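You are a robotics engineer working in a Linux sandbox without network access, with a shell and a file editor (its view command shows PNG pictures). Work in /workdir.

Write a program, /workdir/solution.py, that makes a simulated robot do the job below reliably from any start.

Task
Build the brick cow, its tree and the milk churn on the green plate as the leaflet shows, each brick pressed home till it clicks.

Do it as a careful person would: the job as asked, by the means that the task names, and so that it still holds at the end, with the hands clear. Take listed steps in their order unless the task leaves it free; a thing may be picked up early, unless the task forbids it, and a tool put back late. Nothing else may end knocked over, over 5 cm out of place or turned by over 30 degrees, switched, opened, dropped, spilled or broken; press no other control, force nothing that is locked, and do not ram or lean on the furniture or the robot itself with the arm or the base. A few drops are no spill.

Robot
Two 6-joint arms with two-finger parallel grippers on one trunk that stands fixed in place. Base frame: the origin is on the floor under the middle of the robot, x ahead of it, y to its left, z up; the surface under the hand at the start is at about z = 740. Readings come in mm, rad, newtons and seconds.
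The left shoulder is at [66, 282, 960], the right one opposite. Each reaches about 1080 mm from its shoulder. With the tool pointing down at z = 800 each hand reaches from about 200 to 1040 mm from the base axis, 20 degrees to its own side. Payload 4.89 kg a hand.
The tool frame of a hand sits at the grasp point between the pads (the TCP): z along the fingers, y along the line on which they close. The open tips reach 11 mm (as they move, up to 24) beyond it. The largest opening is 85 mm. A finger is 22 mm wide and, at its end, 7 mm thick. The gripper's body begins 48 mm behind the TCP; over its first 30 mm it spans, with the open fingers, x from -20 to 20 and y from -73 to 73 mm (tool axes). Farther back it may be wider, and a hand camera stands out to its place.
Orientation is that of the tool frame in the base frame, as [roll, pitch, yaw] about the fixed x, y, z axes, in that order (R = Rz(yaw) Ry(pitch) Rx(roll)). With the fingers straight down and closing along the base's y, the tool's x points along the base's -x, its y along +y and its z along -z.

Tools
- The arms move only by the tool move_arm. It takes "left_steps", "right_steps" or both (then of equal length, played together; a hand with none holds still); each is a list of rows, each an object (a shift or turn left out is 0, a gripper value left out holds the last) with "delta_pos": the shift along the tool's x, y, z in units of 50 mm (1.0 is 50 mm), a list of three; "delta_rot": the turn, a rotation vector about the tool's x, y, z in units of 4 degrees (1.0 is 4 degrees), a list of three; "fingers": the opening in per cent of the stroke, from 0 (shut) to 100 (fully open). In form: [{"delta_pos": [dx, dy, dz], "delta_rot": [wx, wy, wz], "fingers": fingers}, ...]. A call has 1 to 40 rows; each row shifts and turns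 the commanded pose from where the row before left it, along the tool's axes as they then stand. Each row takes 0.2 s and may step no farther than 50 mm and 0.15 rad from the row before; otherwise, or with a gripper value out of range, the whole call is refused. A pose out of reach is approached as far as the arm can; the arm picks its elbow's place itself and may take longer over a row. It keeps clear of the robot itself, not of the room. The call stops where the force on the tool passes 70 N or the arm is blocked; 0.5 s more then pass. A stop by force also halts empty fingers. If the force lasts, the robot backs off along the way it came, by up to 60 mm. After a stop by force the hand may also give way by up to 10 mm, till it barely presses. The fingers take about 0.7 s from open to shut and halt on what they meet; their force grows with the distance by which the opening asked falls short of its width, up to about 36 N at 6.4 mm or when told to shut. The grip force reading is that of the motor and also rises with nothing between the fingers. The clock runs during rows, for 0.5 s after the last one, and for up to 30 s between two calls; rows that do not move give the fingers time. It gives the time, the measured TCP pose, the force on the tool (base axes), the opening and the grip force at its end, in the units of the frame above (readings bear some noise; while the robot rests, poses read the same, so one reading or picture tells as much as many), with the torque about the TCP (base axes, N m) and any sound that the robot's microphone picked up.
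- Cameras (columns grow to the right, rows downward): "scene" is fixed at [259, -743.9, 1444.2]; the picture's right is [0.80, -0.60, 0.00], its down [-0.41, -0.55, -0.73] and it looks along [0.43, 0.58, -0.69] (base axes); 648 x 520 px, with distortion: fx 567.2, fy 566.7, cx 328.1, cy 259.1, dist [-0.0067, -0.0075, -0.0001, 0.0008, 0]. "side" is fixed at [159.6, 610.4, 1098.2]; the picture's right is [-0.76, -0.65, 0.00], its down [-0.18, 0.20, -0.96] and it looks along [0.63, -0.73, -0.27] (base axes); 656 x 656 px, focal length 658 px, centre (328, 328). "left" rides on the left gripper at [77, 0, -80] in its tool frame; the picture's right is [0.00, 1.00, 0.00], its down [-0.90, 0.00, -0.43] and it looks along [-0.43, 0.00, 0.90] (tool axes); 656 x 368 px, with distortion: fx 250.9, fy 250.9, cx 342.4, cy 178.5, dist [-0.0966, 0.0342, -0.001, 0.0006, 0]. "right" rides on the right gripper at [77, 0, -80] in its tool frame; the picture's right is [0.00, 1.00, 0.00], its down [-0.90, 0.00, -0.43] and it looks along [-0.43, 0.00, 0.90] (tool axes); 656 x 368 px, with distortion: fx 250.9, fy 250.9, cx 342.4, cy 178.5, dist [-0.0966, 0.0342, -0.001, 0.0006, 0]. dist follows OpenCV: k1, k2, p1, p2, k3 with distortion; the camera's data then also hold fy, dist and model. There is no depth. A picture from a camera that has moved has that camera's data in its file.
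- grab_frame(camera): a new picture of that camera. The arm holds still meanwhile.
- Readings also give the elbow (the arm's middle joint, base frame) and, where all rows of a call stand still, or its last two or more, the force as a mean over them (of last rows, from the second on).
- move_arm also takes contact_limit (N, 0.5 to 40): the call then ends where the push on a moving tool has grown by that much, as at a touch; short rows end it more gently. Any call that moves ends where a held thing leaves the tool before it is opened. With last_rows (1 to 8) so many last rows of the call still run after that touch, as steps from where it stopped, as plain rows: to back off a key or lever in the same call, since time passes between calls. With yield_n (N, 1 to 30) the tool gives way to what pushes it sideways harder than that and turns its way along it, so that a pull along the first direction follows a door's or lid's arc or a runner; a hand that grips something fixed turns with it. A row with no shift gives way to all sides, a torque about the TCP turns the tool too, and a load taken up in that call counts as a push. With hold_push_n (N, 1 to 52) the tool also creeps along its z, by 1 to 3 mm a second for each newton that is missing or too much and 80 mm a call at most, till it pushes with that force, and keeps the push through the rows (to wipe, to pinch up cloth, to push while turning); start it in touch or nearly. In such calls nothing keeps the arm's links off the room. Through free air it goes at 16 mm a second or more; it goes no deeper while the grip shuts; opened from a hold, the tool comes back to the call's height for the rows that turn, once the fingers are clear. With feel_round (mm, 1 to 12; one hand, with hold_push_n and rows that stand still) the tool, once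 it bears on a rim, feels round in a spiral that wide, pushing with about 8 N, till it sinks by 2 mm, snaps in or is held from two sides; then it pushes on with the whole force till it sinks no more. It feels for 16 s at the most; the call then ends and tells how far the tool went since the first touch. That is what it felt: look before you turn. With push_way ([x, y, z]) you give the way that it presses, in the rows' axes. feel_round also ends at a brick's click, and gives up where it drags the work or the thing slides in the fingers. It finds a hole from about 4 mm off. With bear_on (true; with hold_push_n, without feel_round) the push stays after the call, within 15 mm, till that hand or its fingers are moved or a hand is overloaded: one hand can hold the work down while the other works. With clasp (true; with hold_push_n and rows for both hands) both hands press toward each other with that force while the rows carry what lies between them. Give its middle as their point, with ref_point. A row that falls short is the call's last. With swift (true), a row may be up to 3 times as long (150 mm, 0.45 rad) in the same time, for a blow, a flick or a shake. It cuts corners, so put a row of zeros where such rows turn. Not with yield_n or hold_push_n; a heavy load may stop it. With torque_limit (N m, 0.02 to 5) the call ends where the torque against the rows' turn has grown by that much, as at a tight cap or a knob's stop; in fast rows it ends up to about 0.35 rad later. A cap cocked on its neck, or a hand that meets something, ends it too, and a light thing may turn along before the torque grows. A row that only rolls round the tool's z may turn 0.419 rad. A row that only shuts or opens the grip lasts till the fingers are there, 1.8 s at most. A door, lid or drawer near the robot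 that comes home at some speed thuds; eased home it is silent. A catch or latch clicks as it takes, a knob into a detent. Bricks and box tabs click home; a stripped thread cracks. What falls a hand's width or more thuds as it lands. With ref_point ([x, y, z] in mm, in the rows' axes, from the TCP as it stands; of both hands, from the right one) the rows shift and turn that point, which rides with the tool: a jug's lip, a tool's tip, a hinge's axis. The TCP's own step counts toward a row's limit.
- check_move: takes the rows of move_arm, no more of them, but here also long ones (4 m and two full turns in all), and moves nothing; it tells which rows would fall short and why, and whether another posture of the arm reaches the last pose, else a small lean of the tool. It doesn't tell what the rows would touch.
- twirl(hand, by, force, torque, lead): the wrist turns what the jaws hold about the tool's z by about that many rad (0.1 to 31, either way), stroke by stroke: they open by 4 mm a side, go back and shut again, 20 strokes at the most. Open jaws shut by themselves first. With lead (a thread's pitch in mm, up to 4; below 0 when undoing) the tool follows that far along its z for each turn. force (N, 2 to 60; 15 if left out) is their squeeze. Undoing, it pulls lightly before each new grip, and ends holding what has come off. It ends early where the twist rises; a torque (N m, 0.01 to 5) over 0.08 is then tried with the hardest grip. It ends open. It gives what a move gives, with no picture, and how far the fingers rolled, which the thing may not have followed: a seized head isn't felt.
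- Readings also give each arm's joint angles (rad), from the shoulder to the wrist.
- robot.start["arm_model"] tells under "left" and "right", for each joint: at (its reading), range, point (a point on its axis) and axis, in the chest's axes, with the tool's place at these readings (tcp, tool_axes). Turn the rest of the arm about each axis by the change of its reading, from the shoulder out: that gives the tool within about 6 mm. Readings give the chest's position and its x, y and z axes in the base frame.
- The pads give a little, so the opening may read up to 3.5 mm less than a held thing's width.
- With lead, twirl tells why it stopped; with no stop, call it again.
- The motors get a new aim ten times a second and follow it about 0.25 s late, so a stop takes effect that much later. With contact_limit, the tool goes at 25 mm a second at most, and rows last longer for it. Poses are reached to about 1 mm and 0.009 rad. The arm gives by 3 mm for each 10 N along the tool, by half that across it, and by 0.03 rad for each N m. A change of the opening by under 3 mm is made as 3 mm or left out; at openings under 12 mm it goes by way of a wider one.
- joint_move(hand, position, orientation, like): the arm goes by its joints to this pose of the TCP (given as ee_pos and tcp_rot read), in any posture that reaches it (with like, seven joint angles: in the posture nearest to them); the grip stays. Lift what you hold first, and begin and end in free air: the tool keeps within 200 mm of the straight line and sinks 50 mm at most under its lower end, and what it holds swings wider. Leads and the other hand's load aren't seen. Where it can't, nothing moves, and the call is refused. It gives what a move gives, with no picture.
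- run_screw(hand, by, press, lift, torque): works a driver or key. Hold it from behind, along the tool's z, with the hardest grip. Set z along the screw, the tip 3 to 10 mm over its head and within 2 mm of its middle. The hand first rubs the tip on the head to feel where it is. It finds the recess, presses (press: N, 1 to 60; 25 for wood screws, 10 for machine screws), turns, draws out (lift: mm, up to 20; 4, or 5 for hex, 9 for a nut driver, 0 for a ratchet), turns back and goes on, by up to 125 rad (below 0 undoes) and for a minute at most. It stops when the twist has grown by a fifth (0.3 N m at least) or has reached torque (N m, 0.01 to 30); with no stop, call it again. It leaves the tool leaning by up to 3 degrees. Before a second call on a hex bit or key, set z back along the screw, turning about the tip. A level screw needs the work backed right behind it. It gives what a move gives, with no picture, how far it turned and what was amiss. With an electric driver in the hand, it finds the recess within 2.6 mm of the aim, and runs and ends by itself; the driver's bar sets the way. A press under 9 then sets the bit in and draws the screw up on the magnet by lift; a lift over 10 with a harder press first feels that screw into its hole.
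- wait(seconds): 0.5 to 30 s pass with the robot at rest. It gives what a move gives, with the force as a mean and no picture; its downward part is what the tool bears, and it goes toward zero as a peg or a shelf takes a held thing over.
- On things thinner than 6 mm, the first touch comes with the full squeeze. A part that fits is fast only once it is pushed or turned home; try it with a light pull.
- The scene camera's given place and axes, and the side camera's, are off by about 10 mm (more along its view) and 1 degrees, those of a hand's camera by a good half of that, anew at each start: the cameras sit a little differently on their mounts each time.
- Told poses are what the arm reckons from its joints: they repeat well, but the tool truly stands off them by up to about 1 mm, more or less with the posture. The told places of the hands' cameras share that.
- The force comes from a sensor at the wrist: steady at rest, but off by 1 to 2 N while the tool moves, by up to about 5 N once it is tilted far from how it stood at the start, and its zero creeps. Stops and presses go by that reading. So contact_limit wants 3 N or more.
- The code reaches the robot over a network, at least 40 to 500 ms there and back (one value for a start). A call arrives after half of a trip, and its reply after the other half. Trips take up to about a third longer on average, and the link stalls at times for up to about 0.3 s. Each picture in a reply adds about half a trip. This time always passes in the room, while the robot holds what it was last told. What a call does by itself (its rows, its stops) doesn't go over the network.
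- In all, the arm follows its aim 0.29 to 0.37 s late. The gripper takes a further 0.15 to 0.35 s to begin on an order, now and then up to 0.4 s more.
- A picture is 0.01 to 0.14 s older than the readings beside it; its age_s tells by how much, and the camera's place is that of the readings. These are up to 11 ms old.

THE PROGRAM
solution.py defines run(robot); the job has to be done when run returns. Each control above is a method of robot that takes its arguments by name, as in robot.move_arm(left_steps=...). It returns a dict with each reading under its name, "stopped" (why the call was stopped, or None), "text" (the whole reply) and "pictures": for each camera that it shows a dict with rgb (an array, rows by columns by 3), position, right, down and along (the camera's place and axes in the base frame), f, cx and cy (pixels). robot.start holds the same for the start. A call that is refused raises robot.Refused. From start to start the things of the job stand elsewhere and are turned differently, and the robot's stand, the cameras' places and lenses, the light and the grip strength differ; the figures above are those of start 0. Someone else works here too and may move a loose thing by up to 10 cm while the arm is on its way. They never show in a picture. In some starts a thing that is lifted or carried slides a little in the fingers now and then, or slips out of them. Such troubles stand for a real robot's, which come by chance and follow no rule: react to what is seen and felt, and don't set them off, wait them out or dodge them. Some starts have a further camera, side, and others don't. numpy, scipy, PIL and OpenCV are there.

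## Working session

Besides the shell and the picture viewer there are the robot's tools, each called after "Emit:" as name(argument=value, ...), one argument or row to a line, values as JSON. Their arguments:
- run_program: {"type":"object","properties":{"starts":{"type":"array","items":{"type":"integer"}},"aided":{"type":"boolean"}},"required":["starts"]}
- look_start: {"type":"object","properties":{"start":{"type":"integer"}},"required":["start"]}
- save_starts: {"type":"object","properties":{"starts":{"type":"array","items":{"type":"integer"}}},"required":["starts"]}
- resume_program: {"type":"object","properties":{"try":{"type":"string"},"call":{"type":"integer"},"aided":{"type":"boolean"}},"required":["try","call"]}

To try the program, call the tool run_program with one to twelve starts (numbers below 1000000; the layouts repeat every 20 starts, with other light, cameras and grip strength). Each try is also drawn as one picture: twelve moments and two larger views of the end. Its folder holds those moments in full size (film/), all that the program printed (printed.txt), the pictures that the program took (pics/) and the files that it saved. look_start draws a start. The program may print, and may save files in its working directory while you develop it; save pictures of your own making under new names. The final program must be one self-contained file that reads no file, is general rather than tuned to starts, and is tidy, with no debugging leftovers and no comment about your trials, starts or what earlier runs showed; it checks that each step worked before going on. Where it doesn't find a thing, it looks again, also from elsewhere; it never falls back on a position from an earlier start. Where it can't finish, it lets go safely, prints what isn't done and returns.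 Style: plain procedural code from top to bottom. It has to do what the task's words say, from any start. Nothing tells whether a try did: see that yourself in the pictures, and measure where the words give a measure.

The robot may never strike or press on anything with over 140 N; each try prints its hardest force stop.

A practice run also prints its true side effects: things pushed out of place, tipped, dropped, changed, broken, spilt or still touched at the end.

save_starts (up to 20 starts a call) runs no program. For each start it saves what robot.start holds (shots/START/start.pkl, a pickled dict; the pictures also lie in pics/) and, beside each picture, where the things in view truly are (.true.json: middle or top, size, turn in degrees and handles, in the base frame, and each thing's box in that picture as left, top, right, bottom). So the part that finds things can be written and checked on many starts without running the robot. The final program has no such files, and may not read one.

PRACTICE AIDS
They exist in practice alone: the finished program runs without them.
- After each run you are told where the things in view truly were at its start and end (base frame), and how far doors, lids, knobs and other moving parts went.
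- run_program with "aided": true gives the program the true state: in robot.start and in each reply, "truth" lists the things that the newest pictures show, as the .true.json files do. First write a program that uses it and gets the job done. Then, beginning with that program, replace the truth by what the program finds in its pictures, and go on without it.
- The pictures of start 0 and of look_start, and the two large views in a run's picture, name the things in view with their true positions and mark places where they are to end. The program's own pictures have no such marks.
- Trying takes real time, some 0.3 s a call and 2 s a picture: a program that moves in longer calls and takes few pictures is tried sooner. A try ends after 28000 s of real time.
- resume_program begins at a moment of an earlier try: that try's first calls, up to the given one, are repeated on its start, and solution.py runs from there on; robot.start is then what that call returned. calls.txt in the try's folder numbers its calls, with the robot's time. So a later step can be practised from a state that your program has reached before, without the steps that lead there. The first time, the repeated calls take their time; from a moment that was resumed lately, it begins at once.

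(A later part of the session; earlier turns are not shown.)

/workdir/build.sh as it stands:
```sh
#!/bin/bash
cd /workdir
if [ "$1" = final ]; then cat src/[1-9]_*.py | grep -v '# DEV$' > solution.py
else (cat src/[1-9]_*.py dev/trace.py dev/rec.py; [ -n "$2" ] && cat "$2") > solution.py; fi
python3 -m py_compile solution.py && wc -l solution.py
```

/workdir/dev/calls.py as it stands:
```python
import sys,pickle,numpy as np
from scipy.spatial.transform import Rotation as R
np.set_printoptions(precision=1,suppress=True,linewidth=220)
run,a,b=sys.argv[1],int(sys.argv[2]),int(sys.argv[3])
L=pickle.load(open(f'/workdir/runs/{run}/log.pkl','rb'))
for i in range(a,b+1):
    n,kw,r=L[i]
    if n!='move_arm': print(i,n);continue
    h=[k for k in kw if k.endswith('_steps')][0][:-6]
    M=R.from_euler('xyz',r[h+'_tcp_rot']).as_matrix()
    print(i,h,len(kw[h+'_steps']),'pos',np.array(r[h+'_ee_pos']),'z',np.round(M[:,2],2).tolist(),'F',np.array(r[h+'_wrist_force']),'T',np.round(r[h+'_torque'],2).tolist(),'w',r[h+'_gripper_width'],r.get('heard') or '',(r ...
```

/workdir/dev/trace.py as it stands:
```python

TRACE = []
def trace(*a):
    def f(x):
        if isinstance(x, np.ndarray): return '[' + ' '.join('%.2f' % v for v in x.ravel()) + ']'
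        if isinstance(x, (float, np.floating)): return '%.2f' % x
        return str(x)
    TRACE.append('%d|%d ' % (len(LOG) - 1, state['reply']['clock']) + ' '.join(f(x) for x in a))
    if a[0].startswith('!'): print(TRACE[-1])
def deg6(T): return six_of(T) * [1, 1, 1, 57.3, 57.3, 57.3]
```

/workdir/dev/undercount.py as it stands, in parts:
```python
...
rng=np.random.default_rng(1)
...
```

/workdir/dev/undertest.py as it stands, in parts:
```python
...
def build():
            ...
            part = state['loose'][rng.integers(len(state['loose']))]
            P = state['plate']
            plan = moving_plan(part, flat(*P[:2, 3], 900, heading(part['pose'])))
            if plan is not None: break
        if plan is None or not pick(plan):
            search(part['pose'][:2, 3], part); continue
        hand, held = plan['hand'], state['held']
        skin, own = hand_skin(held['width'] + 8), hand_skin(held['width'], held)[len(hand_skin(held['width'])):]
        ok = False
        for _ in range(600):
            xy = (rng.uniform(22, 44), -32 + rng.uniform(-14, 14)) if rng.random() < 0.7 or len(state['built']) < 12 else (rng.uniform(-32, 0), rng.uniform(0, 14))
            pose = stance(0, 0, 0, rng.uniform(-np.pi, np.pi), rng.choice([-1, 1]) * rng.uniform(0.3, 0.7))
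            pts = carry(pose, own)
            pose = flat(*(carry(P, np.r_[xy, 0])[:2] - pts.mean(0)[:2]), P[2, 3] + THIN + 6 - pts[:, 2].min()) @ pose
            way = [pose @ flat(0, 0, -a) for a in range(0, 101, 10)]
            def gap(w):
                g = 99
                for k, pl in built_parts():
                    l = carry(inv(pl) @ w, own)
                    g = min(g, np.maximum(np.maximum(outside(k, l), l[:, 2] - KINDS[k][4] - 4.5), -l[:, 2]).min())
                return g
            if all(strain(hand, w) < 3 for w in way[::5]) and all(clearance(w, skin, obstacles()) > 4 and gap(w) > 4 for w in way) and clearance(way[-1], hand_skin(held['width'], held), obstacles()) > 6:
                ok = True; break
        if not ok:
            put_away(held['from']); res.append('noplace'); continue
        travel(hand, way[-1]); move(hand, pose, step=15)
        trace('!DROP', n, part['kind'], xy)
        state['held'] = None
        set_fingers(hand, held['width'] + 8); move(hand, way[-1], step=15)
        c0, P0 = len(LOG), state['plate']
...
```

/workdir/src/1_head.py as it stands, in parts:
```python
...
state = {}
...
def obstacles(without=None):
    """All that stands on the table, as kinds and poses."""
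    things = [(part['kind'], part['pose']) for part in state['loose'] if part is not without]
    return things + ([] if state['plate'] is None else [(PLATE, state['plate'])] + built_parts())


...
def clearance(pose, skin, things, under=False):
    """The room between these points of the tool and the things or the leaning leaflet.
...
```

```bash
cd /workdir && python3 - <<'E'
p='dev/undertest.py'
s=open(p).read()
s=s.replace("xy = (rng.uniform(22, 44), -32 + rng.uniform(-14, 14)) if rng.random() < 0.7 or len(state['built']) < 12 else (rng.uniform(-32, 0), rng.uniform(0, 14))",
 "xy = (rng.uniform(12, 36), -32 + rng.uniform(-16, 16)) if where < 0.5 else (rng.uniform(-60, 0), -32 + rng.choice([-1, 1]) * rng.uniform(24, 38))")
s=s.replace("        ok = False\n","        ok, where = False, rng.random()\n")
s=s.replace("all(clearance(w, skin, obstacles()) > 4 and","all(clearance(w, skin, obstacles(), True) > 3 and")
s=s.replace("rng.uniform(0.3, 0.7))","rng.uniform(0.3, 0.8))").replace("range(600)","range(1500)").replace("gap(w) > 4","gap(w) > 2.5")
s=s.replace("+ 3)\n    views","+ 4)\n    views")
open(p,'w').write(s)
E
./build.sh dev dev/undertest.py
```

```text
1849 solution.py
```

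Emit:
run_program(
  starts=[141,149,146,142,144,147,150,157],
  aided=true,
)

```text
start 141: the program ran to its end; ended at 863 s after 591 calls; force stops 0; side effects: none; picture: runs/031_start141/film.png
truly, at the start (base frame, mm): green base plate middle [757.0, -238.0, 745.0], turned -7.0 degrees; black two-by-two brick middle [842.0, 182.0, 752.0], turned 177.0 degrees; black two-by-two brick middle [734.0, -591.0, 752.0], turned -116.0 degrees; white two-by-two brick middle [608.0, -173.0, 752.0], turned 91.0 degrees; white two-by-two brick middle [547.0, 126.0, 752.0], turned -177.0 degrees; white two-by-six brick middle [687.0, 190.0, 752.0], turned -93.0 degrees; brown two-by-two brick middle [566.0, 208.0, 752.0], turned 122.0 degrees; white two-by-two brick middle [819.0, 80.0, 752.0], turned -118.0 degrees; brown two-by-three brick middle [541.0, -53.0, 752.0], turned -41.0 degrees; white two-by-four building plate middle [523.0, -156.0, 745.0], turned -87.0 degrees; red two-by-three brick middle [694.0, 41.0, 752.0], turned -20.0 degrees; white two-by-four brick middle [538.0, -470.0, 752.0], turned -89.0 degrees; brown two-by-four brick middle [616.0, 381.0, 752.0], turned -73.0 degrees; pink two-by-two sloped brick middle [516.0, -379.0, 752.0], turned -148.0 degrees; yellow round brick middle [717.0, -347.0, 752.0], turned 152.0 degrees; yellow round brick middle [683.0, -365.0, 752.0], turned 88.0 degrees
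truly, at the end (base frame, mm): green base plate middle [757.0, -240.0, 745.0], turned -7.0 degrees; black two-by-two brick middle [776.0, -211.0, 758.0], turned 173.0 degrees; black two-by-two brick middle [840.0, -218.0, 758.0], turned -97.0 degrees; white two-by-two brick middle [840.0, -218.0, 777.0], turned 83.0 degrees; white two-by-two brick middle [776.0, -210.0, 777.0], turned 173.0 degrees; white two-by-six brick middle [808.0, -214.0, 797.0], turned 173.0 degrees; brown two-by-two brick middle [840.0, -218.0, 816.0], turned 83.0 degrees; white two-by-two brick middle [808.0, -214.0, 816.0], turned 173.0 degrees; brown two-by-three brick middle [768.0, -209.0, 816.0], turned -7.0 degrees; white two-by-four building plate middle [824.0, -216.0, 829.0], turned -7.0 degrees; red two-by-three brick middle [768.0, -209.0, 835.0], turned -7.0 degrees; white two-by-four brick middle [761.0, -208.0, 854.0], turned -7.0 degrees; brown two-by-four brick middle [616.0, 381.0, 752.0], turned -73.0 degrees; pink two-by-two sloped brick middle [516.0, -379.0, 752.0], turned -148.0 degrees; yellow round brick middle [717.0, -347.0, 752.0], turned 152.0 degrees; yellow round brick middle [567.0, -184.0, 752.0], turned -79.0 degrees
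288|410 !search [522.00 -157.00]
389|560 !DROP 2 lime 2x2 (-31.78300852023825, np.float64(-69.8601074185255))
391|563 !search [805.60 -131.20]
403|575 !voted lime 2x2 [806.63 -170.59 748.22] 3.82
415|595 !lying lime 2x2 [798.63 -170.59 760.22] 7.86 misfit 10.58 centre [796.85 -175.17 756.62] up [0.10 0.35 0.93] x [0.11 0.93 -0.36]
415|595 !righting right width 31.80 approach [-0.09 -0.25 -0.96] release [0.00 0.00 -1.00] up [0.01 0.10 0.99] at [659.83 -71.21 741.86]
438|635 !plate found [756.00 -241.00 740.22 0.00 0.00 173.67]
450|646 !RESULT lime 2x2 missing [] calls 59 plate moved [0.58 0.49 0.41]
459|665 !DROP 3 yellow round (34.24427136286039, -26.6791589464089)
461|669 !search [649.50 -187.50]
473|683 !voted yellow round [724.00 -206.00 756.22] 4.17
485|702 !lying yellow round [724.00 -206.00 756.22] 8.39 misfit 3.31 centre [722.93 -204.91 757.25] up [-0.89 0.36 0.27] x [-0.38 -0.93 -0.01]
485|702 !righting right width 15.63 approach [0.66 -0.26 -0.71] release [-0.46 0.19 -0.87] up [0.01 -0.00 1.00] at [566.85 -184.72 740.27]
509|748 !plate found [756.00 -241.00 740.22 0.00 0.00 173.36]
521|759 !RESULT yellow round missing [] calls 60 plate moved [0.00 0.00 -0.31]
530|777 !DROP 4 brown round (-9.910342244730707, np.float64(-69.6183474141232))
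532|781 !search [752.30 -96.90]
544|793 !voted brown round [772.00 -178.00 744.22] 3.83
556|812 !lying brown round [772.00 -174.00 752.22] 7.68 misfit 12.86 centre [770.50 -174.30 755.72] up [0.01 0.31 0.95] x [0.98 -0.19 0.06]
556|812 !righting right width 31.79 approach [-0.00 -0.26 -0.97] release [-0.00 -0.00 -1.00] up [0.00 0.05 1.00] at [819.99 9.38 741.05]
578|848 !plate found [756.00 -241.00 740.22 0.00 0.00 173.38]
590|859 !RESULT brown round missing [] calls 58 plate moved [0.00 0.00 0.02]
noplace; noplace; lime 2x2/59/[1 0 0]; yellow round/60/[0 0 0]; brown round/58/[0 0 0]
The cow, the tree and the churn are built.
calls 592 real s 510

start 149: the program ran to its end; ended at 1279 s after 793 calls; force stops 0; side effects: none; picture: runs/031_start149/film.png
truly, at the start (base frame, mm): green base plate middle [600.0, -33.0, 745.0], turned -165.0 degrees; black two-by-two brick middle [658.0, 100.0, 752.0], turned -71.0 degrees; black two-by-two brick middle [758.0, -1.0, 752.0], turned -51.0 degrees; white two-by-two brick middle [562.0, -165.0, 752.0], turned -118.0 degrees; white two-by-two brick middle [820.0, 433.0, 752.0], turned -102.0 degrees; white two-by-six brick middle [835.0, -72.0, 752.0], turned 178.0 degrees; brown two-by-two brick middle [628.0, 166.0, 752.0], turned -76.0 degrees; white two-by-two brick middle [550.0, 485.0, 752.0], turned 165.0 degrees; brown two-by-three brick middle [576.0, 101.0, 752.0], turned -169.0 degrees; white two-by-four building plate middle [881.0, 139.0, 745.0], turned -29.0 degrees; red two-by-three brick middle [754.0, 134.0, 752.0], turned 47.0 degrees; white two-by-four brick middle [582.0, -264.0, 752.0], turned 101.0 degrees; brown two-by-four brick middle [733.0, 401.0, 752.0],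 turned 17.0 degrees; pink two-by-two sloped brick middle [691.0, -287.0, 752.0], turned -69.0 degrees; yellow round brick middle [522.0, -221.0, 752.0], turned 38.0 degrees; yellow round brick middle [532.0, -277.0, 752.0], turned -78.0 degrees
truly, at the end (base frame, mm): green base plate middle [544.0, -13.0, 745.0], turned 167.0 degrees; black two-by-two brick middle [629.0, 0.0, 758.0], turned -103.0 degrees; black two-by-two brick middle [566.0, 14.0, 758.0], turned -103.0 degrees; white two-by-two brick middle [629.0, 0.0, 777.0], turned -103.0 degrees; white two-by-two brick middle [566.0, 14.0, 777.0], turned -103.0 degrees; white two-by-six brick middle [598.0, 7.0, 797.0], turned 167.0 degrees; brown two-by-two brick middle [629.0, 0.0, 816.0], turned -103.0 degrees; white two-by-two brick middle [598.0, 7.0, 816.0], turned 167.0 degrees; brown two-by-three brick middle [559.0, 16.0, 816.0], turned 167.0 degrees; white two-by-four building plate middle [613.0, 3.0, 829.0], turned -13.0 degrees; red two-by-three brick middle [559.0, 16.0, 835.0], turned -13.0 degrees; white two-by-four brick middle [551.0, 17.0, 854.0], turned 167.0 degrees; brown two-by-four brick middle [583.0, 237.0, 752.0], turned 115.0 degrees; pink two-by-two sloped brick middle [535.0, 21.0, 873.0], turned 167.0 degrees; yellow round brick middle [513.0, 118.0, 752.0], turned 71.0 degrees; yellow round brick middle [538.0, 194.0, 752.0], turned 10.0 degrees
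0 771.47] 1.17
489|776 !lying brown round [540.00 198.00 743.47] 0.59 misfit 25.07 centre [548.92 186.33 752.51] up [-0.85 0.53 -0.01] x [-0.53 -0.85 -0.01]
541|837 !voted brown round [624.00 -350.00 759.47] 7.07
554|867 !lying brown round [628.00 -350.00 755.47] 6.54 misfit 9.12 centre [624.86 -349.82 752.95] up [0.97 -0.24 0.10] x [0.22 0.96 0.17]
554|867 !righting right width 31.80 approach [-0.69 0.17 -0.71] release [0.69 -0.17 -0.71] up [-0.10 0.02 1.00] at [634.41 -333.59 741.06]
576|906 !RESULT brown round missing [] calls 113 plate moved [0.00 -0.00 -0.00]
586|931 !DROP 2 grey round (-33.855073461493205, np.float64(-69.04649827293991))
588|935 !search [576.80 113.00]
600|949 !voted grey round [616.00 54.00 751.47] 5.03
612|970 !lying grey round [616.00 54.00 759.47] 8.82 misfit 12.27 centre [617.00 54.55 755.61] up [-0.16 0.98 -0.07] x [-0.18 0.04 0.98]
612|970 !righting right width 31.80 approach [0.12 -0.70 -0.71] release [0.56 -0.44 -0.71] up [0.06 -0.04 1.00] at [590.11 102.08 740.59]
636|1020 !plate found [543.00 -13.00 739.47 0.00 0.00 166.92]
648|1032 !RESULT grey round missing [] calls 60 plate moved [50.69 -35.75 -27.51]
658|1056 !DROP 3 yellow round (31.612970093549443, -24.02296145411281)
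660|1060 !search [456.40 -21.80]
672|1072 !voted yellow round [512.00 10.00 755.47] 3.74
684|1093 !lying yellow round [512.00 10.00 755.47] 7.09 misfit 3.13 centre [511.60 10.20 756.91] up [-0.93 -0.18 0.32] x [0.18 -0.98 -0.02]
684|1093 !righting left width 15.65 approach [0.69 0.13 -0.71] release [-0.27 -0.42 -0.87] up [0.04 0.06 1.00] at [511.85 117.56 739.99]
707|1135 !plate found [544.00 -13.00 739.47 0.00 0.00 167.29]
719|1147 !RESULT yellow round missing [] calls 59 plate moved [-0.97 -0.23 0.37]
729|1172 !DROP 4 grey round (35.180293136205435, -20.95866701938115)
731|1176 !search [442.50 -7.20]
743|1187 !voted grey round [502.00 9.00 767.47] 5.42
755|1209 !lying grey round [502.00 9.00 771.47] 10.74 misfit 11.25 centre [502.15 9.51 765.61] up [-0.70 -0.71 -0.08] x [-0.19 0.08 0.98]
755|1209 !righting left width 31.78 approach [0.50 0.50 -0.71] release [-0.50 -0.50 -0.71] up [-0.06 -0.06 1.00] at [571.07 120.96 740.76]
779|1260 !plate found [543.00 -13.00 739.47 0.00 0.00 167.36]
791|1272 !RESULT grey round missing [] calls 60 plate moved [0.98 0.22 0.07]
yellow round/60/[0 0 0]; brown round/113/[0 0 0]; grey round/60/[ 51 -36 -28]; yellow round/59/[-1  0  0]; grey round/60/[1 0 0]
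Not done: a joint that has not clicked home
calls 794 real s 714

start 146: the program ran to its end; ended at 1102 s after 669 calls; force stops 0; side effects: none; picture: runs/031_start146/film.png
truly, at the start (base frame, mm): green base plate middle [580.0, -152.0, 745.0], turned -89.0 degrees; black two-by-two brick middle [603.0, 363.0, 752.0], turned 40.0 degrees; black two-by-two brick middle [688.0, -230.0, 752.0], turned 75.0 degrees; white two-by-two brick middle [423.0, -235.0, 752.0], turned -179.0 degrees; white two-by-two brick middle [577.0, 49.0, 752.0], turned -60.0 degrees; white two-by-six brick middle [667.0, 229.0, 752.0], turned 3.0 degrees; brown two-by-two brick middle [603.0, -15.0, 752.0], turned -138.0 degrees; white two-by-two brick middle [503.0, 214.0, 752.0], turned -2.0 degrees; brown two-by-three brick middle [505.0, 116.0, 752.0], turned 12.0 degrees; white two-by-four building plate middle [456.0, 320.0, 745.0], turned -83.0 degrees; red two-by-three brick middle [502.0, -14.0, 752.0], turned -98.0 degrees; white two-by-four brick middle [471.0, -382.0, 752.0], turned 27.0 degrees; brown two-by-four brick middle [417.0, -69.0, 752.0], turned -85.0 degrees; pink two-by-two sloped brick middle [512.0, -535.0, 752.0], turned 122.0 degrees; yellow round brick middle [683.0, -316.0, 752.0], turned 174.0 degrees; yellow round brick middle [429.0, -137.0, 752.0], turned 32.0 degrees
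truly, at the end (base frame, mm): green base plate middle [582.0, -151.0, 745.0], turned -90.0 degrees; black two-by-two brick middle [614.0, -167.0, 758.0], turned 0.0 degrees; black two-by-two brick middle [614.0, -231.0, 758.0], turned 90.0 degrees; white two-by-two brick middle [614.0, -199.0, 816.0], turned -180.0 degrees; white two-by-two brick middle [614.0, -167.0, 777.0], turned 0.0 degrees; white two-by-six brick middle [614.0, -199.0, 797.0], turned -90.0 degrees; brown two-by-two brick middle [614.0, -231.0, 816.0], turned -90.0 degrees; white two-by-two brick middle [614.0, -231.0, 777.0], turned 0.0 degrees; brown two-by-three brick middle [614.0, -159.0, 816.0], turned -90.0 degrees; white two-by-four building plate middle [614.0, -215.0, 829.0], turned -90.0 degrees; red two-by-three brick middle [614.0, -159.0, 835.0], turned -90.0 degrees; white two-by-four brick middle [614.0, -151.0, 854.0], turned 90.0 degrees; brown two-by-four brick middle [417.0, -70.0, 752.0], turned -85.0 degrees; pink two-by-two sloped brick middle [512.0, -535.0, 752.0], turned 122.0 degrees; yellow round brick middle [714.0, -237.0, 752.0], turned 92.0 degrees; yellow round brick middle [419.0, -158.0, 752.0], turned 124.0 degrees
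g right width 31.79 approach [0.08 -0.49 -0.87] release [0.04 -0.26 -0.97] up [0.01 -0.05 1.00] at [600.92 24.06 740.17]
396|629 !plate found [581.00 -151.00 739.44 0.00 0.00 90.01]
408|641 !voted brown round [596.00 38.00 747.44] 3.71
420|662 !lying brown round [596.00 38.00 743.44] 8.30 misfit 12.52 centre [592.92 35.56 753.21] up [-1.00 -0.08 -0.05] x [0.08 -0.99 0.07]
420|662 !righting left width 31.67 approach [0.70 0.06 -0.71] release [-0.45 -0.55 -0.71] up [-0.03 -0.04 1.00] at [591.71 19.89 740.25]
443|709 !RESULT brown round missing [] calls 92 plate moved [-0.16 0.49 -0.31]
453|733 !DROP 1 brown round (28.680840841418796, -29.407090419049972)
455|737 !search [613.40 -37.60]
467|751 !voted brown round [608.00 -126.00 763.44] 3.21
479|772 !lying brown round [616.00 -130.00 751.44] 6.20 misfit 3.19 centre [613.26 -129.88 761.38] up [-0.10 0.29 0.95] x [0.61 0.77 -0.18]
479|772 !righting left width 31.52 approach [0.16 -0.47 -0.87] release [0.08 -0.25 -0.97] up [-0.02 0.05 1.00] at [681.62 25.13 740.30]
503|819 !plate found [582.00 -151.00 739.44 0.00 0.00 90.01]
515|831 !RESULT brown round missing [] calls 60 plate moved [0.00 -1.00 0.00]
537|881 !DROP 3 yellow round (20.700617549953733, -30.717629611838543)
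539|885 !search [577.10 -52.10]
552|901 !voted yellow round [612.00 -130.00 759.44] 3.33
564|921 !lying yellow round [616.00 -130.00 755.44] 6.15 misfit 9.75 centre [613.53 -128.94 757.52] up [-0.08 0.99 0.11] x [0.02 -0.11 0.99]
564|921 !righting left width 15.62 approach [0.06 -0.70 -0.71] release [-0.04 0.50 -0.87] up [-0.01 0.15 0.99] at [419.10 -158.73 740.61]
588|970 !plate found [582.00 -151.00 739.44 0.00 0.00 90.01]
600|982 !RESULT yellow round missing [] calls 61 plate moved [0.00 0.00 0.00]
609|1002 !DROP 4 yellow round (29.345137139131168, -20.88805146732729)
611|1006 !search [543.60 -76.00]
623|1018 !voted yellow round [600.00 -117.00 751.44] 2.60
635|1040 !lying yellow round [596.00 -113.00 759.44] 6.48 misfit 6.64 centre [596.92 -113.30 757.26] up [-0.39 0.86 0.33] x [0.13 -0.30 0.94]
635|1040 !righting right width 15.61 approach [0.29 -0.65 -0.71] release [-0.20 0.46 -0.87] up [0.03 -0.07 1.00] at [714.29 -237.24 740.03]
657|1086 !plate found [582.00 -151.00 739.44 0.00 0.00 90.01]
668|1099 !RESULT yellow round missing [] calls 57 plate moved [0.00 0.00 0.00]
brown round/92/[0 0 0]; brown round/60/[ 0 -1  0]; noplace; yellow round/61/[0 0 0]; yellow round/57/[0 0 0]
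The cow, the tree and the churn are built.
calls 670 real s 618

start 142: the program ran to its end; ended at 1071 s after 728 calls; force stops 0; side effects: none; picture: runs/031_start142/film.png
truly, at the start (base frame, mm): green base plate middle [739.0, -240.0, 745.0], turned 5.0 degrees; black two-by-two brick middle [533.0, -205.0, 752.0], turned 116.0 degrees; black two-by-two brick middle [473.0, -107.0, 752.0], turned 135.0 degrees; white two-by-two brick middle [772.0, -90.0, 752.0], turned 75.0 degrees; white two-by-two brick middle [703.0, -9.0, 752.0], turned 46.0 degrees; white two-by-six brick middle [592.0, 134.0, 752.0], turned 64.0 degrees; brown two-by-two brick middle [650.0, 281.0, 752.0], turned -30.0 degrees; white two-by-two brick middle [501.0, 333.0, 752.0], turned -142.0 degrees; brown two-by-three brick middle [488.0, 49.0, 752.0], turned 133.0 degrees; white two-by-four building plate middle [572.0, -90.0, 745.0], turned 139.0 degrees; red two-by-three brick middle [670.0, -126.0, 752.0], turned 93.0 degrees; white two-by-four brick middle [577.0, -576.0, 752.0], turned 67.0 degrees; brown two-by-four brick middle [775.0, 190.0, 752.0], turned 127.0 degrees; pink two-by-two sloped brick middle [521.0, -280.0, 752.0], turned -26.0 degrees; yellow round brick middle [497.0, -367.0, 752.0], turned 156.0 degrees; yellow round brick middle [748.0, -612.0, 752.0], turned -85.0 degrees
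truly, at the end (base frame, mm): green base plate middle [741.0, -238.0, 745.0], turned 3.0 degrees; black two-by-two brick middle [819.0, -202.0, 758.0], turned 93.0 degrees; black two-by-two brick middle [755.0, -206.0, 758.0], turned 93.0 degrees; white two-by-two brick middle [755.0, -206.0, 777.0], turned 93.0 degrees; white two-by-two brick middle [819.0, -202.0, 777.0], turned 3.0 degrees; white two-by-six brick middle [787.0, -204.0, 797.0], turned 3.0 degrees; brown two-by-two brick middle [819.0, -202.0, 816.0], turned 3.0 degrees; white two-by-two brick middle [787.0, -204.0, 816.0], turned 94.0 degrees; brown two-by-three brick middle [747.0, -206.0, 816.0], turned -177.0 degrees; white two-by-four building plate middle [803.0, -203.0, 829.0], turned -177.0 degrees; red two-by-three brick middle [748.0, -206.0, 835.0], turned 3.0 degrees; white two-by-four brick middle [740.0, -207.0, 854.0], turned -177.0 degrees; brown two-by-four brick middle [756.0, -206.0, 874.0], turned 93.0 degrees; pink two-by-two sloped brick middle [568.0, -213.0, 752.0], turned 157.0 degrees; yellow round brick middle [568.0, -136.0, 752.0], turned -164.0 degrees; yellow round brick middle [637.0, -123.0, 752.0], turned -154.0 degrees
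nd (34.02044212676579, -27.741970617606842)
453|648 !search [643.60 -159.20]
465|660 !voted yellow round [702.00 -209.00 755.60] 3.20
477|680 !lying yellow round [702.00 -209.00 755.60] 7.32 misfit 2.50 centre [701.67 -208.63 756.38] up [-0.91 0.25 0.32] x [0.31 -0.09 0.95]
477|680 !righting right width 15.61 approach [0.68 -0.19 -0.71] release [-0.12 -0.49 -0.87] up [0.01 0.06 1.00] at [636.51 -124.42 740.09]
501|730 !plate found [740.00 -239.00 739.60 -0.00 -0.00 -176.65]
513|740 !RESULT yellow round missing [] calls 60 plate moved [0.00 -0.00 -0.10]
522|755 !DROP 2 yellow round (34.231483218079326, -34.30639525045984)
524|758 !search [641.50 -256.70]
536|769 !voted yellow round [702.00 -209.00 755.60] 2.73
548|788 !lying yellow round [702.00 -209.00 755.60] 6.80 misfit 3.24 centre [702.45 -209.25 756.15] up [-0.85 -0.43 0.31] x [0.30 0.09 0.95]
548|788 !righting left width 15.72 approach [0.63 0.32 -0.71] release [-0.45 -0.23 -0.87] up [0.05 0.02 1.00] at [566.90 -136.70 740.02]
572|835 !plate found [740.00 -239.00 739.60 -0.00 -0.00 -176.51]
584|845 !RESULT yellow round missing [] calls 60 plate moved [-0.00 0.00 0.14]
593|865 !DROP 3 pink slope (-36.01992019003315, np.float64(-69.80222965844544))
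595|868 !search [779.80 -90.00]
608|881 !voted pink slope [772.00 -166.00 743.60] 3.91
620|901 !lying pink slope [772.00 -166.00 747.60] 7.76 misfit 1.90 centre [772.05 -164.90 756.84] up [0.03 0.27 0.96] x [0.07 0.96 -0.27]
620|901 !righting left width 31.80 approach [-0.05 -0.50 -0.87] release [-0.02 -0.26 -0.97] up [0.00 0.01 1.00] at [599.64 -74.60 739.77]
644|946 !plate found [741.00 -239.00 739.60 -0.00 -0.00 -176.54]
656|957 !RESULT pink slope missing [] calls 61 plate moved [-1.00 0.06 -0.04]
665|973 !DROP 4 pink slope (28.949651247689633, -42.58493402507209)
667|977 !search [635.70 -163.20]
679|990 !voted pink slope [715.00 -201.00 755.60] 4.90
691|1009 !lying pink slope [715.00 -205.00 751.60] 10.14 misfit 3.52 centre [719.22 -202.48 762.25] up [0.07 -0.06 1.00] x [-0.92 0.38 0.09]
691|1009 !righting right width 31.80 approach [0.47 -0.17 -0.87] release [0.46 -0.19 -0.87] up [0.08 -0.03 1.00] at [567.05 -212.89 741.00]
715|1057 !plate found [741.00 -239.00 739.60 -0.00 -0.00 -176.44]
727|1068 !RESULT pink slope missing [] calls 60 plate moved [-0.00 0.00 0.11]
lime 4x4 plate/59/[-1  0  0]; yellow round/60/[0 0 0]; yellow round/60/[0 0 0]; pink slope/61/[-1  0  0]; pink slope/60/[0 0 0]
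The cow, the tree and the churn are built.
calls 729 real s 617

start 144: the program ran to its end; ended at 1044 s after 648 calls; force stops 0; side effects: none; picture: runs/031_start144/film.png
truly, at the start (base frame, mm): green base plate middle [558.0, -151.0, 745.0], turned -89.0 degrees; black two-by-two brick middle [698.0, -210.0, 752.0], turned 148.0 degrees; black two-by-two brick middle [451.0, -384.0, 752.0], turned -39.0 degrees; white two-by-two brick middle [427.0, -81.0, 752.0], turned 155.0 degrees; white two-by-two brick middle [675.0, -148.0, 752.0], turned -173.0 degrees; white two-by-six brick middle [495.0, 224.0, 752.0], turned 81.0 degrees; brown two-by-two brick middle [684.0, -11.0, 752.0], turned -132.0 degrees; white two-by-two brick middle [630.0, 69.0, 752.0], turned -178.0 degrees; brown two-by-three brick middle [693.0, 216.0, 752.0], turned -9.0 degrees; white two-by-four building plate middle [435.0, 388.0, 745.0], turned -142.0 degrees; red two-by-three brick middle [485.0, 47.0, 752.0], turned 178.0 degrees; white two-by-four brick middle [631.0, -324.0, 752.0], turned -10.0 degrees; brown two-by-four brick middle [518.0, 350.0, 752.0], turned 118.0 degrees; pink two-by-two sloped brick middle [599.0, -465.0, 752.0], turned 134.0 degrees; yellow round brick middle [531.0, -295.0, 752.0], turned 142.0 degrees; yellow round brick middle [589.0, -592.0, 752.0], turned 85.0 degrees
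truly, at the end (base frame, mm): green base plate middle [556.0, -150.0, 745.0], turned -89.0 degrees; black two-by-two brick middle [589.0, -165.0, 758.0], turned -179.0 degrees; black two-by-two brick middle [589.0, -229.0, 758.0], turned 1.0 degrees; white two-by-two brick middle [589.0, -197.0, 816.0], turned -179.0 degrees; white two-by-two brick middle [590.0, -229.0, 777.0], turned -179.0 degrees; white two-by-six brick middle [589.0, -197.0, 797.0], turned 91.0 degrees; brown two-by-two brick middle [590.0, -229.0, 816.0], turned -179.0 degrees; white two-by-two brick middle [589.0, -165.0, 777.0], turned -179.0 degrees; brown two-by-three brick middle [589.0, -157.0, 816.0], turned -89.0 degrees; white two-by-four building plate middle [590.0, -213.0, 829.0], turned 91.0 degrees; red two-by-three brick middle [589.0, -157.0, 835.0], turned 91.0 degrees; white two-by-four brick middle [589.0, -149.0, 854.0], turned 91.0 degrees; brown two-by-four brick middle [589.0, -165.0, 873.0], turned -179.0 degrees; pink two-by-two sloped brick middle [589.0, -133.0, 873.0], turned 91.0 degrees; yellow round brick middle [690.0, -115.0, 752.0], turned -131.0 degrees; yellow round brick middle [589.0, -592.0, 752.0], turned 85.0 degrees
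125|188 !search [676.00 -148.00]
325|490 !no click white 2x4 plate
416|643 !DROP 0 grey round (-45.76807441176741, np.float64(4.608554827447989))
418|647 !search [498.90 -181.10]
430|659 !voted grey round [548.00 -194.00 767.59] 5.24
442|681 !lying grey round [548.00 -194.00 767.59] 9.03 misfit 3.10 centre [551.91 -194.90 763.73] up [-0.26 0.15 0.96] x [0.90 -0.32 0.29]
442|681 !righting left width 32.31 approach [0.46 -0.19 -0.87] release [0.10 -0.24 -0.97] up [0.02 0.05 1.00] at [722.04 -196.10 740.42]
466|728 !plate found [556.00 -149.00 739.59 0.00 0.00 91.01]
479|745 !RESULT grey round missing [] calls 61 plate moved [0.26 1.53 0.06]
488|766 !DROP 1 yellow round (25.4128602273104, -28.64470092144275)
490|770 !search [550.20 -60.20]
503|785 !voted yellow round [578.00 -115.00 755.59] 3.38
515|806 !lying yellow round [574.00 -115.00 759.59] 7.03 misfit 3.97 centre [575.23 -114.03 758.42] up [-0.51 0.86 0.01] x [-0.86 -0.51 -0.02]
515|806 !righting right width 15.65 approach [0.36 -0.61 -0.71] release [-0.36 0.61 -0.71] up [0.00 -0.01 1.00] at [690.55 -113.99 739.65]
539|856 !plate found [557.00 -150.00 739.59 0.00 0.00 91.01]
551|868 !RESULT yellow round missing [] calls 61 plate moved [-1.02 -0.98 0.00]
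584|939 !DROP 4 brown round (34.724365715864536, -20.6431776348186)
586|943 !search [520.30 -54.40]
598|956 !voted brown round [579.00 -128.00 763.59] 3.99
610|977 !lying brown round [583.00 -124.00 755.59] 7.07 misfit 6.86 centre [581.09 -126.48 763.44] up [-0.11 -0.03 0.99] x [0.99 0.03 0.11]
610|977 !righting left width 31.65 approach [0.24 -0.45 -0.86] release [0.14 -0.48 -0.87] up [-0.00 0.00 1.00] at [703.53 -42.17 739.59]
634|1023 !plate found [556.00 -150.00 739.59 0.00 0.00 90.01]
646|1036 !RESULT brown round missing [] calls 60 plate moved [0.02 1.00 -1.00]
grey round/61/[0 2 0]; yellow round/61/[-1 -1  0]; noplace; noplace; brown round/60/[ 0  1 -1]
The cow, the tree and the churn are built.
calls 649 real s 595

start 147: the program ran to its end; ended at 1020 s after 665 calls; force stops 0; side effects: none; picture: runs/031_start147/film.png
truly, at the start (base frame, mm): green base plate middle [665.0, -219.0, 745.0], turned -3.0 degrees; black two-by-two brick middle [463.0, 161.0, 752.0], turned 127.0 degrees; black two-by-two brick middle [488.0, -367.0, 752.0], turned 114.0 degrees; white two-by-two brick middle [507.0, -89.0, 752.0], turned 5.0 degrees; white two-by-two brick middle [661.0, 305.0, 752.0], turned 28.0 degrees; white two-by-six brick middle [530.0, 105.0, 752.0], turned 72.0 degrees; brown two-by-two brick middle [695.0, 7.0, 752.0], turned -15.0 degrees; white two-by-two brick middle [632.0, -4.0, 752.0], turned 49.0 degrees; brown two-by-three brick middle [498.0, 231.0, 752.0], turned 114.0 degrees; white two-by-four building plate middle [737.0, 208.0, 745.0], turned 19.0 degrees; red two-by-three brick middle [567.0, -44.0, 752.0], turned 99.0 degrees; white two-by-four brick middle [594.0, -391.0, 752.0], turned -102.0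 degrees; brown two-by-four brick middle [577.0, 331.0, 752.0], turned 110.0 degrees; pink two-by-two sloped brick middle [572.0, -495.0, 752.0], turned 127.0 degrees; yellow round brick middle [478.0, -476.0, 752.0], turned 147.0 degrees; yellow round brick middle [485.0, -563.0, 752.0], turned -120.0 degrees
truly, at the end (base frame, mm): green base plate middle [668.0, -218.0, 745.0], turned -3.0 degrees; black two-by-two brick middle [750.0, -191.0, 758.0], turned 87.0 degrees; black two-by-two brick middle [686.0, -187.0, 758.0], turned 87.0 degrees; white two-by-two brick middle [750.0, -191.0, 777.0], turned -3.0 degrees; white two-by-two brick middle [718.0, -189.0, 816.0], turned -3.0 degrees; white two-by-six brick middle [718.0, -189.0, 797.0], turned -3.0 degrees; brown two-by-two brick middle [750.0, -191.0, 816.0], turned -3.0 degrees; white two-by-two brick middle [686.0, -187.0, 777.0], turned -3.0 degrees; brown two-by-three brick middle [678.0, -187.0, 816.0], turned 177.0 degrees; white two-by-four building plate middle [734.0, -190.0, 829.0], turned -3.0 degrees; red two-by-three brick middle [678.0, -187.0, 835.0], turned 177.0 degrees; white two-by-four brick middle [670.0, -186.0, 854.0], turned 177.0 degrees; brown two-by-four brick middle [686.0, -187.0, 874.0], turned 87.0 degrees; pink two-by-two sloped brick middle [701.0, 6.0, 752.0], turned 87.0 degrees; yellow round brick middle [478.0, -476.0, 752.0], turned 147.0 degrees; yellow round brick middle [661.0, -82.0, 752.0], turned -59.0 degrees
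391|595 !DROP 1 yellow round (34.90790970813788, -40.48824857977675)
393|599 !search [579.60 -168.10]
405|610 !voted yellow round [641.77 -176.39 759.42] 3.16
417|629 !standing yellow round yellow round [640.00 -177.00]
417|629 !righting right width 15.61 approach [0.45 0.22 -0.87] release [0.45 0.22 -0.87] up [-0.00 -0.00 1.00] at [652.70 -63.90 739.42]
440|670 !plate found [668.00 -218.00 739.42 0.00 0.00 176.95]
452|680 !RESULT yellow round missing [] calls 59 plate moved [-0.21 -0.40 0.04]
461|702 !DROP 2 brown round (32.744583836280974, -40.61243845212767)
463|705 !search [581.80 -120.80]
475|719 !voted brown round [648.00 -186.00 755.42] 3.75
487|739 !lying brown round [648.00 -182.00 755.42] 7.97 misfit 7.44 centre [647.34 -184.21 762.21] up [-0.06 -0.02 1.00] x [0.99 0.13 0.06]
487|739 !righting right width 31.77 approach [0.49 0.12 -0.87] release [0.49 0.12 -0.87] up [-0.06 -0.02 1.00] at [589.16 -47.77 740.43]
510|781 !plate found [668.00 -218.00 739.42 0.00 0.00 176.89]
522|792 !RESULT brown round missing [] calls 59 plate moved [-0.00 0.00 -0.06]
531|814 !DROP 3 pink slope (-42.211694581114564, np.float64(-69.98157601589648))
533|818 !search [722.20 -84.50]
546|831 !voted pink slope [724.00 -150.00 743.42] 4.72
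558|854 !lying pink slope [724.00 -146.00 747.42] 7.66 misfit 1.52 centre [719.52 -148.15 757.79] up [0.04 0.21 0.98] x [0.03 0.98 -0.21]
558|854 !righting left width 31.80 approach [-0.05 -0.50 -0.87] release [-0.01 -0.26 -0.97] up [-0.00 -0.05 1.00] at [699.87 6.61 740.19]
582|903 !plate found [668.00 -218.00 739.42 0.00 0.00 176.74]
594|913 !RESULT pink slope missing [] calls 61 plate moved [0.00 0.00 -0.15]
603|931 !DROP 4 yellow round (34.10846678137829, -16.606668828978886)
605|934 !search [623.80 -271.10]
617|947 !voted yellow round [638.00 -204.00 755.42] 2.62
629|966 !lying yellow round [638.00 -204.00 755.42] 6.06 misfit 3.93 centre [637.31 -206.47 756.92] up [0.09 -0.95 0.31] x [-0.04 0.31 0.95]
629|966 !righting right width 15.63 approach [-0.07 0.70 -0.71] release [0.05 -0.50 -0.87] up [-0.01 0.06 1.00] at [661.40 -84.68 739.86]
652|1006 !plate found [668.00 -218.00 739.42 0.00 0.00 176.89]
664|1017 !RESULT yellow round missing [] calls 59 plate moved [0.00 0.00 0.15]
noplace; yellow round/59/[0 0 0]; brown round/59/[0 0 0]; pink slope/61/[0 0 0]; yellow round/59/[0 0 0]
The cow, the tree and the churn are built.
calls 666 real s 590

start 150: the program ran to its end; ended at 1193 s after 658 calls; force stops 0; side effects: none; picture: runs/031_start150/film.png
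truly, at the start (base frame, mm): green base plate middle [663.0, -252.0, 745.0], turned 97.0 degrees; black two-by-two brick middle [580.0, -87.0, 752.0], turned -60.0 degrees; black two-by-two brick middle [486.0, -287.0, 752.0], turned 171.0 degrees; white two-by-two brick middle [586.0, -543.0, 752.0], turned -138.0 degrees; white two-by-two brick middle [487.0, 154.0, 752.0], turned -136.0 degrees; white two-by-six brick middle [465.0, 41.0, 752.0], turned -9.0 degrees; brown two-by-two brick middle [479.0, -73.0, 752.0], turned 74.0 degrees; white two-by-two brick middle [656.0, -80.0, 752.0], turned 20.0 degrees; brown two-by-three brick middle [590.0, 50.0, 752.0], turned -90.0 degrees; white two-by-four building plate middle [704.0, 203.0, 745.0], turned 127.0 degrees; red two-by-three brick middle [514.0, -164.0, 752.0], turned -174.0 degrees; white two-by-four brick middle [440.0, -547.0, 752.0], turned 80.0 degrees; brown two-by-four brick middle [501.0, 331.0, 752.0], turned -179.0 degrees; pink two-by-two sloped brick middle [568.0, -450.0, 752.0], turned 9.0 degrees; yellow round brick middle [411.0, -294.0, 752.0], turned -4.0 degrees; yellow round brick middle [545.0, -220.0, 752.0], turned 45.0 degrees
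truly, at the end (base frame, mm): green base plate middle [663.0, -252.0, 745.0], turned 98.0 degrees; black two-by-two brick middle [629.0, -241.0, 758.0], turned -82.0 degrees; black two-by-two brick middle [620.0, -177.0, 758.0], turned -172.0 degrees; white two-by-two brick middle [625.0, -209.0, 816.0], turned 8.0 degrees; white two-by-two brick middle [629.0, -241.0, 777.0], turned -172.0 degrees; white two-by-six brick middle [625.0, -209.0, 797.0], turned 98.0 degrees; brown two-by-two brick middle [620.0, -177.0, 816.0], turned 8.0 degrees; white two-by-two brick middle [620.0, -177.0, 777.0], turned 8.0 degrees; brown two-by-three brick middle [630.0, -249.0, 816.0], turned 98.0 degrees; white two-by-four building plate middle [623.0, -193.0, 829.0], turned 98.0 degrees; red two-by-three brick middle [630.0, -249.0, 835.0], turned 98.0 degrees; white two-by-four brick middle [631.0, -257.0, 854.0], turned 98.0 degrees; brown two-by-four brick middle [502.0, 331.0, 752.0], turned -179.0 degrees; pink two-by-two sloped brick middle [568.0, -450.0, 752.0], turned 9.0 degrees; yellow round brick middle [411.0, -294.0, 752.0], turned -4.0 degrees; yellow round brick middle [545.0, -220.0, 752.0], turned 45.0 degrees
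click brown 2x3
385|686 !DROP 1 brown round (22.837655028393925, -45.93867425777371)
387|690 !search [622.60 -352.50]
399|706 !voted brown round [616.00 -282.00 763.54] 3.65
411|730 !lying brown round [620.00 -282.00 751.54] 6.93 misfit 12.74 centre [618.19 -279.68 760.25] up [-0.13 -0.12 0.98] x [0.99 0.03 0.14]
411|730 !righting right width 31.73 approach [0.36 0.34 -0.87] release [0.19 0.18 -0.97] up [0.06 0.05 1.00] at [522.59 -307.56 740.78]
434|776 !plate found [663.00 -252.00 739.54 0.00 0.00 -82.41]
446|792 !RESULT brown round missing [] calls 59 plate moved [0.16 0.93 0.64]
455|816 !DROP 2 brown round (-59.08360676613275, np.float64(5.066783180058401))
457|821 !search [742.20 -209.60]
470|837 !voted brown round [661.00 -190.00 759.54] 2.18
482|862 !lying brown round [661.00 -190.00 763.54] 4.80 misfit 0.57 centre [654.89 -190.36 761.64] up [0.12 -0.04 0.99] x [0.99 0.01 -0.12]
482|862 !righting right width 32.16 approach [-0.50 0.00 -0.87] release [-0.26 0.00 -0.97] up [-0.14 -0.04 0.99] at [657.43 -69.64 741.84]
506|911 !plate found [663.00 -252.00 739.54 0.00 0.00 -82.41]
518|926 !RESULT brown round missing [] calls 61 plate moved [0.00 0.00 0.00]
527|944 !DROP 3 lime 2x2 (-55.92018631295592, np.float64(-69.45301783011814))
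529|949 !search [533.10 -225.50]
541|963 !voted lime 2x2 [584.00 -198.00 767.54] 4.15
553|990 !lying lime 2x2 [584.00 -198.00 763.54] 8.03 misfit 8.55 centre [583.21 -201.80 757.09] up [-0.33 -0.16 0.93] x [0.89 0.26 0.37]
553|990 !righting right width 31.80 approach [0.23 0.13 -0.96] release [0.00 0.00 -1.00] up [-0.11 -0.03 0.99] at [501.27 -169.59 741.34]
575|1034 !plate found [663.00 -252.00 739.54 0.00 0.00 -82.28]
587|1050 !RESULT lime 2x2 missing [] calls 58 plate moved [0.00 0.00 0.13]
596|1074 !DROP 4 brown round (32.7011013390737, -19.095622368698695)
598|1078 !search [708.40 -336.30]
610|1094 !voted brown round [644.00 -278.00 755.54] 2.12
622|1118 !lying brown round [644.00 -278.00 759.54] 5.52 misfit 4.88 centre [640.62 -276.36 759.07] up [0.04 0.09 1.00] x [0.75 0.66 -0.09]
622|1118 !righting right width 32.42 approach [-0.00 0.50 -0.87] release [-0.00 0.50 -0.87] up [0.04 0.09 1.00] at [519.65 -277.40 741.12]
645|1170 !plate found [663.00 -252.00 739.54 0.00 0.00 -82.53]
657|1188 !RESULT brown round missing [] calls 59 plate moved [0.00 0.00 -0.25]
noplace; brown round/59/[0 1 1]; brown round/61/[0 0 0]; lime 2x2/58/[0 0 0]; brown round/59/[0 0 0]
The cow, the tree and the churn are built.
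calls 659 real s 625

start 157: the program ran to its end; ended at 1299 s after 803 calls; force stops 0; side effects: none; picture: runs/031_start157/film.png
truly, at the start (base frame, mm): green base plate middle [553.0, -174.0, 745.0], turned -4.0 degrees; black two-by-two brick middle [643.0, 246.0, 752.0], turned -4.0 degrees; black two-by-two brick middle [540.0, -424.0, 752.0], turned -29.0 degrees; white two-by-two brick middle [478.0, -455.0, 752.0], turned 96.0 degrees; white two-by-two brick middle [554.0, -51.0, 752.0], turned -163.0 degrees; white two-by-six brick middle [429.0, 128.0, 752.0], turned -90.0 degrees; brown two-by-two brick middle [646.0, 90.0, 752.0], turned 152.0 degrees; white two-by-two brick middle [550.0, 10.0, 752.0], turned -149.0 degrees; brown two-by-three brick middle [473.0, 32.0, 752.0], turned -113.0 degrees; white two-by-four building plate middle [497.0, 214.0, 745.0], turned -8.0 degrees; red two-by-three brick middle [651.0, 4.0, 752.0], turned -178.0 degrees; white two-by-four brick middle [648.0, -305.0, 752.0], turned 159.0 degrees; brown two-by-four brick middle [569.0, 100.0, 752.0], turned 58.0 degrees; pink two-by-two sloped brick middle [599.0, -661.0, 752.0], turned 155.0 degrees; yellow round brick middle [514.0, -287.0, 752.0], turned -56.0 degrees; yellow round brick middle [707.0, -482.0, 752.0], turned 137.0 degrees
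truly, at the end (base frame, mm): green base plate middle [532.0, -129.0, 745.0], turned -14.0 degrees; black two-by-two brick middle [556.0, -102.0, 758.0], turned -14.0 degrees; black two-by-two brick middle [618.0, -117.0, 758.0], turned -14.0 degrees; white two-by-two brick middle [587.0, -109.0, 816.0], turned 76.0 degrees; white two-by-two brick middle [556.0, -102.0, 777.0], turned -104.0 degrees; white two-by-six brick middle [587.0, -109.0, 797.0], turned -14.0 degrees; brown two-by-two brick middle [618.0, -117.0, 816.0], turned 166.0 degrees; white two-by-two brick middle [618.0, -117.0, 777.0], turned -104.0 degrees; brown two-by-three brick middle [548.0, -100.0, 816.0], turned 166.0 degrees; white two-by-four building plate middle [602.0, -113.0, 829.0], turned -14.0 degrees; red two-by-three brick middle [549.0, -100.0, 835.0], turned 166.0 degrees; white two-by-four brick middle [541.0, -98.0, 855.0], turned 166.0 degrees; brown two-by-four brick middle [569.0, 100.0, 752.0], turned 58.0 degrees; pink two-by-two sloped brick middle [516.0, 33.0, 752.0], turned 101.0 degrees; yellow round brick middle [514.0, -287.0, 752.0], turned -56.0 degrees; yellow round brick middle [707.0, -482.0, 752.0], turned 137.0 degrees
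0 739.70 0.00 0.00 175.04]
502|780 !RESULT brown round missing [] calls 60 plate moved [0.56 -0.41 -0.16]
523|830 !DROP 2 pink slope (31.649647995785756, -45.0111471718374)
525|834 !search [473.80 -63.10]
537|846 !voted pink slope [532.00 -142.00 755.70] 4.76
549|868 !lying pink slope [528.00 -138.00 759.70] 9.66 misfit 4.73 centre [532.87 -135.79 763.44] up [0.04 -0.05 1.00] x [-0.65 0.76 0.06]
549|868 !righting right width 31.80 approach [0.32 -0.38 -0.87] release [0.32 -0.38 -0.87] up [0.04 -0.05 1.00] at [588.66 -40.22 740.73]
570|906 !plate found [562.00 -176.00 739.70 0.00 0.00 174.16]
582|919 !voted pink slope [548.00 -134.00 743.70] 3.90
594|940 !lying pink slope [540.00 -134.00 755.70] 8.42 misfit 3.85 centre [544.31 -135.25 764.00] up [-0.02 0.06 1.00] x [-0.46 0.88 -0.06]
594|940 !righting left width 31.80 approach [0.65 0.29 -0.71] release [0.31 -0.64 -0.71] up [0.01 -0.01 1.00] at [588.42 -47.24 739.89]
616|985 !plate found [532.00 -129.00 739.70 0.00 0.00 165.98]
628|997 !voted pink slope [520.00 -78.00 743.70] 3.66
640|1018 !lying pink slope [516.00 -82.00 751.70] 8.37 misfit 3.06 centre [519.26 -82.76 764.07] up [-0.03 0.05 1.00] x [-0.17 0.98 -0.05]
640|1018 !righting right width 31.80 approach [0.70 0.08 -0.71] release [0.70 0.12 -0.71] up [-0.02 -0.00 1.00] at [515.07 32.59 739.97]
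663|1059 !plate found [532.00 -129.00 739.70 0.00 0.00 165.52]
675|1071 !voted lime 2x2 [402.00 -175.00 743.70] 1.98
685|1092 !lying lime 2x2 [410.00 -171.00 743.70] 6.83 misfit 6.75 centre [407.51 -173.54 752.09] up [-0.01 -0.13 0.99] x [0.06 0.99 0.13]
685|1092 !righting left width 31.80 approach [0.01 0.13 -0.99] release [-0.00 0.00 -1.00] up [-0.01 0.00 1.00] at [440.08 50.00 739.80]
708|1139 !plate found [532.00 -129.00 739.70 0.00 0.00 165.28]
720|1151 !RESULT pink slope missing [] calls 195 plate moved [24.82 -43.01 -9.77]
729|1168 !DROP 3 lime 2x2 (35.57862051753514, -20.010798205915286)
731|1172 !search [436.30 -83.70]
743|1184 !voted lime 2x2 [514.00 -103.00 747.70] 5.83
755|1206 !standing lime 2x2 lime 2x2 [512.00 -103.00]
755|1206 !righting right width 31.80 approach [0.49 -0.12 -0.87] release [0.49 -0.12 -0.87] up [0.00 -0.00 1.00] at [609.40 7.73 739.70]
779|1257 !plate found [532.00 -129.00 739.70 0.00 0.00 165.98]
791|1270 !RESULT lime 2x2 missing [] calls 60 plate moved [-0.00 -0.00 0.70]
brown round/60/[1 0 0]; noplace; pink slope/195/[ 25 -43 -10]; lime 2x2/60/[0 0 1]; noplace
Not done: a joint that has not clicked home
calls 804 real s 736
```

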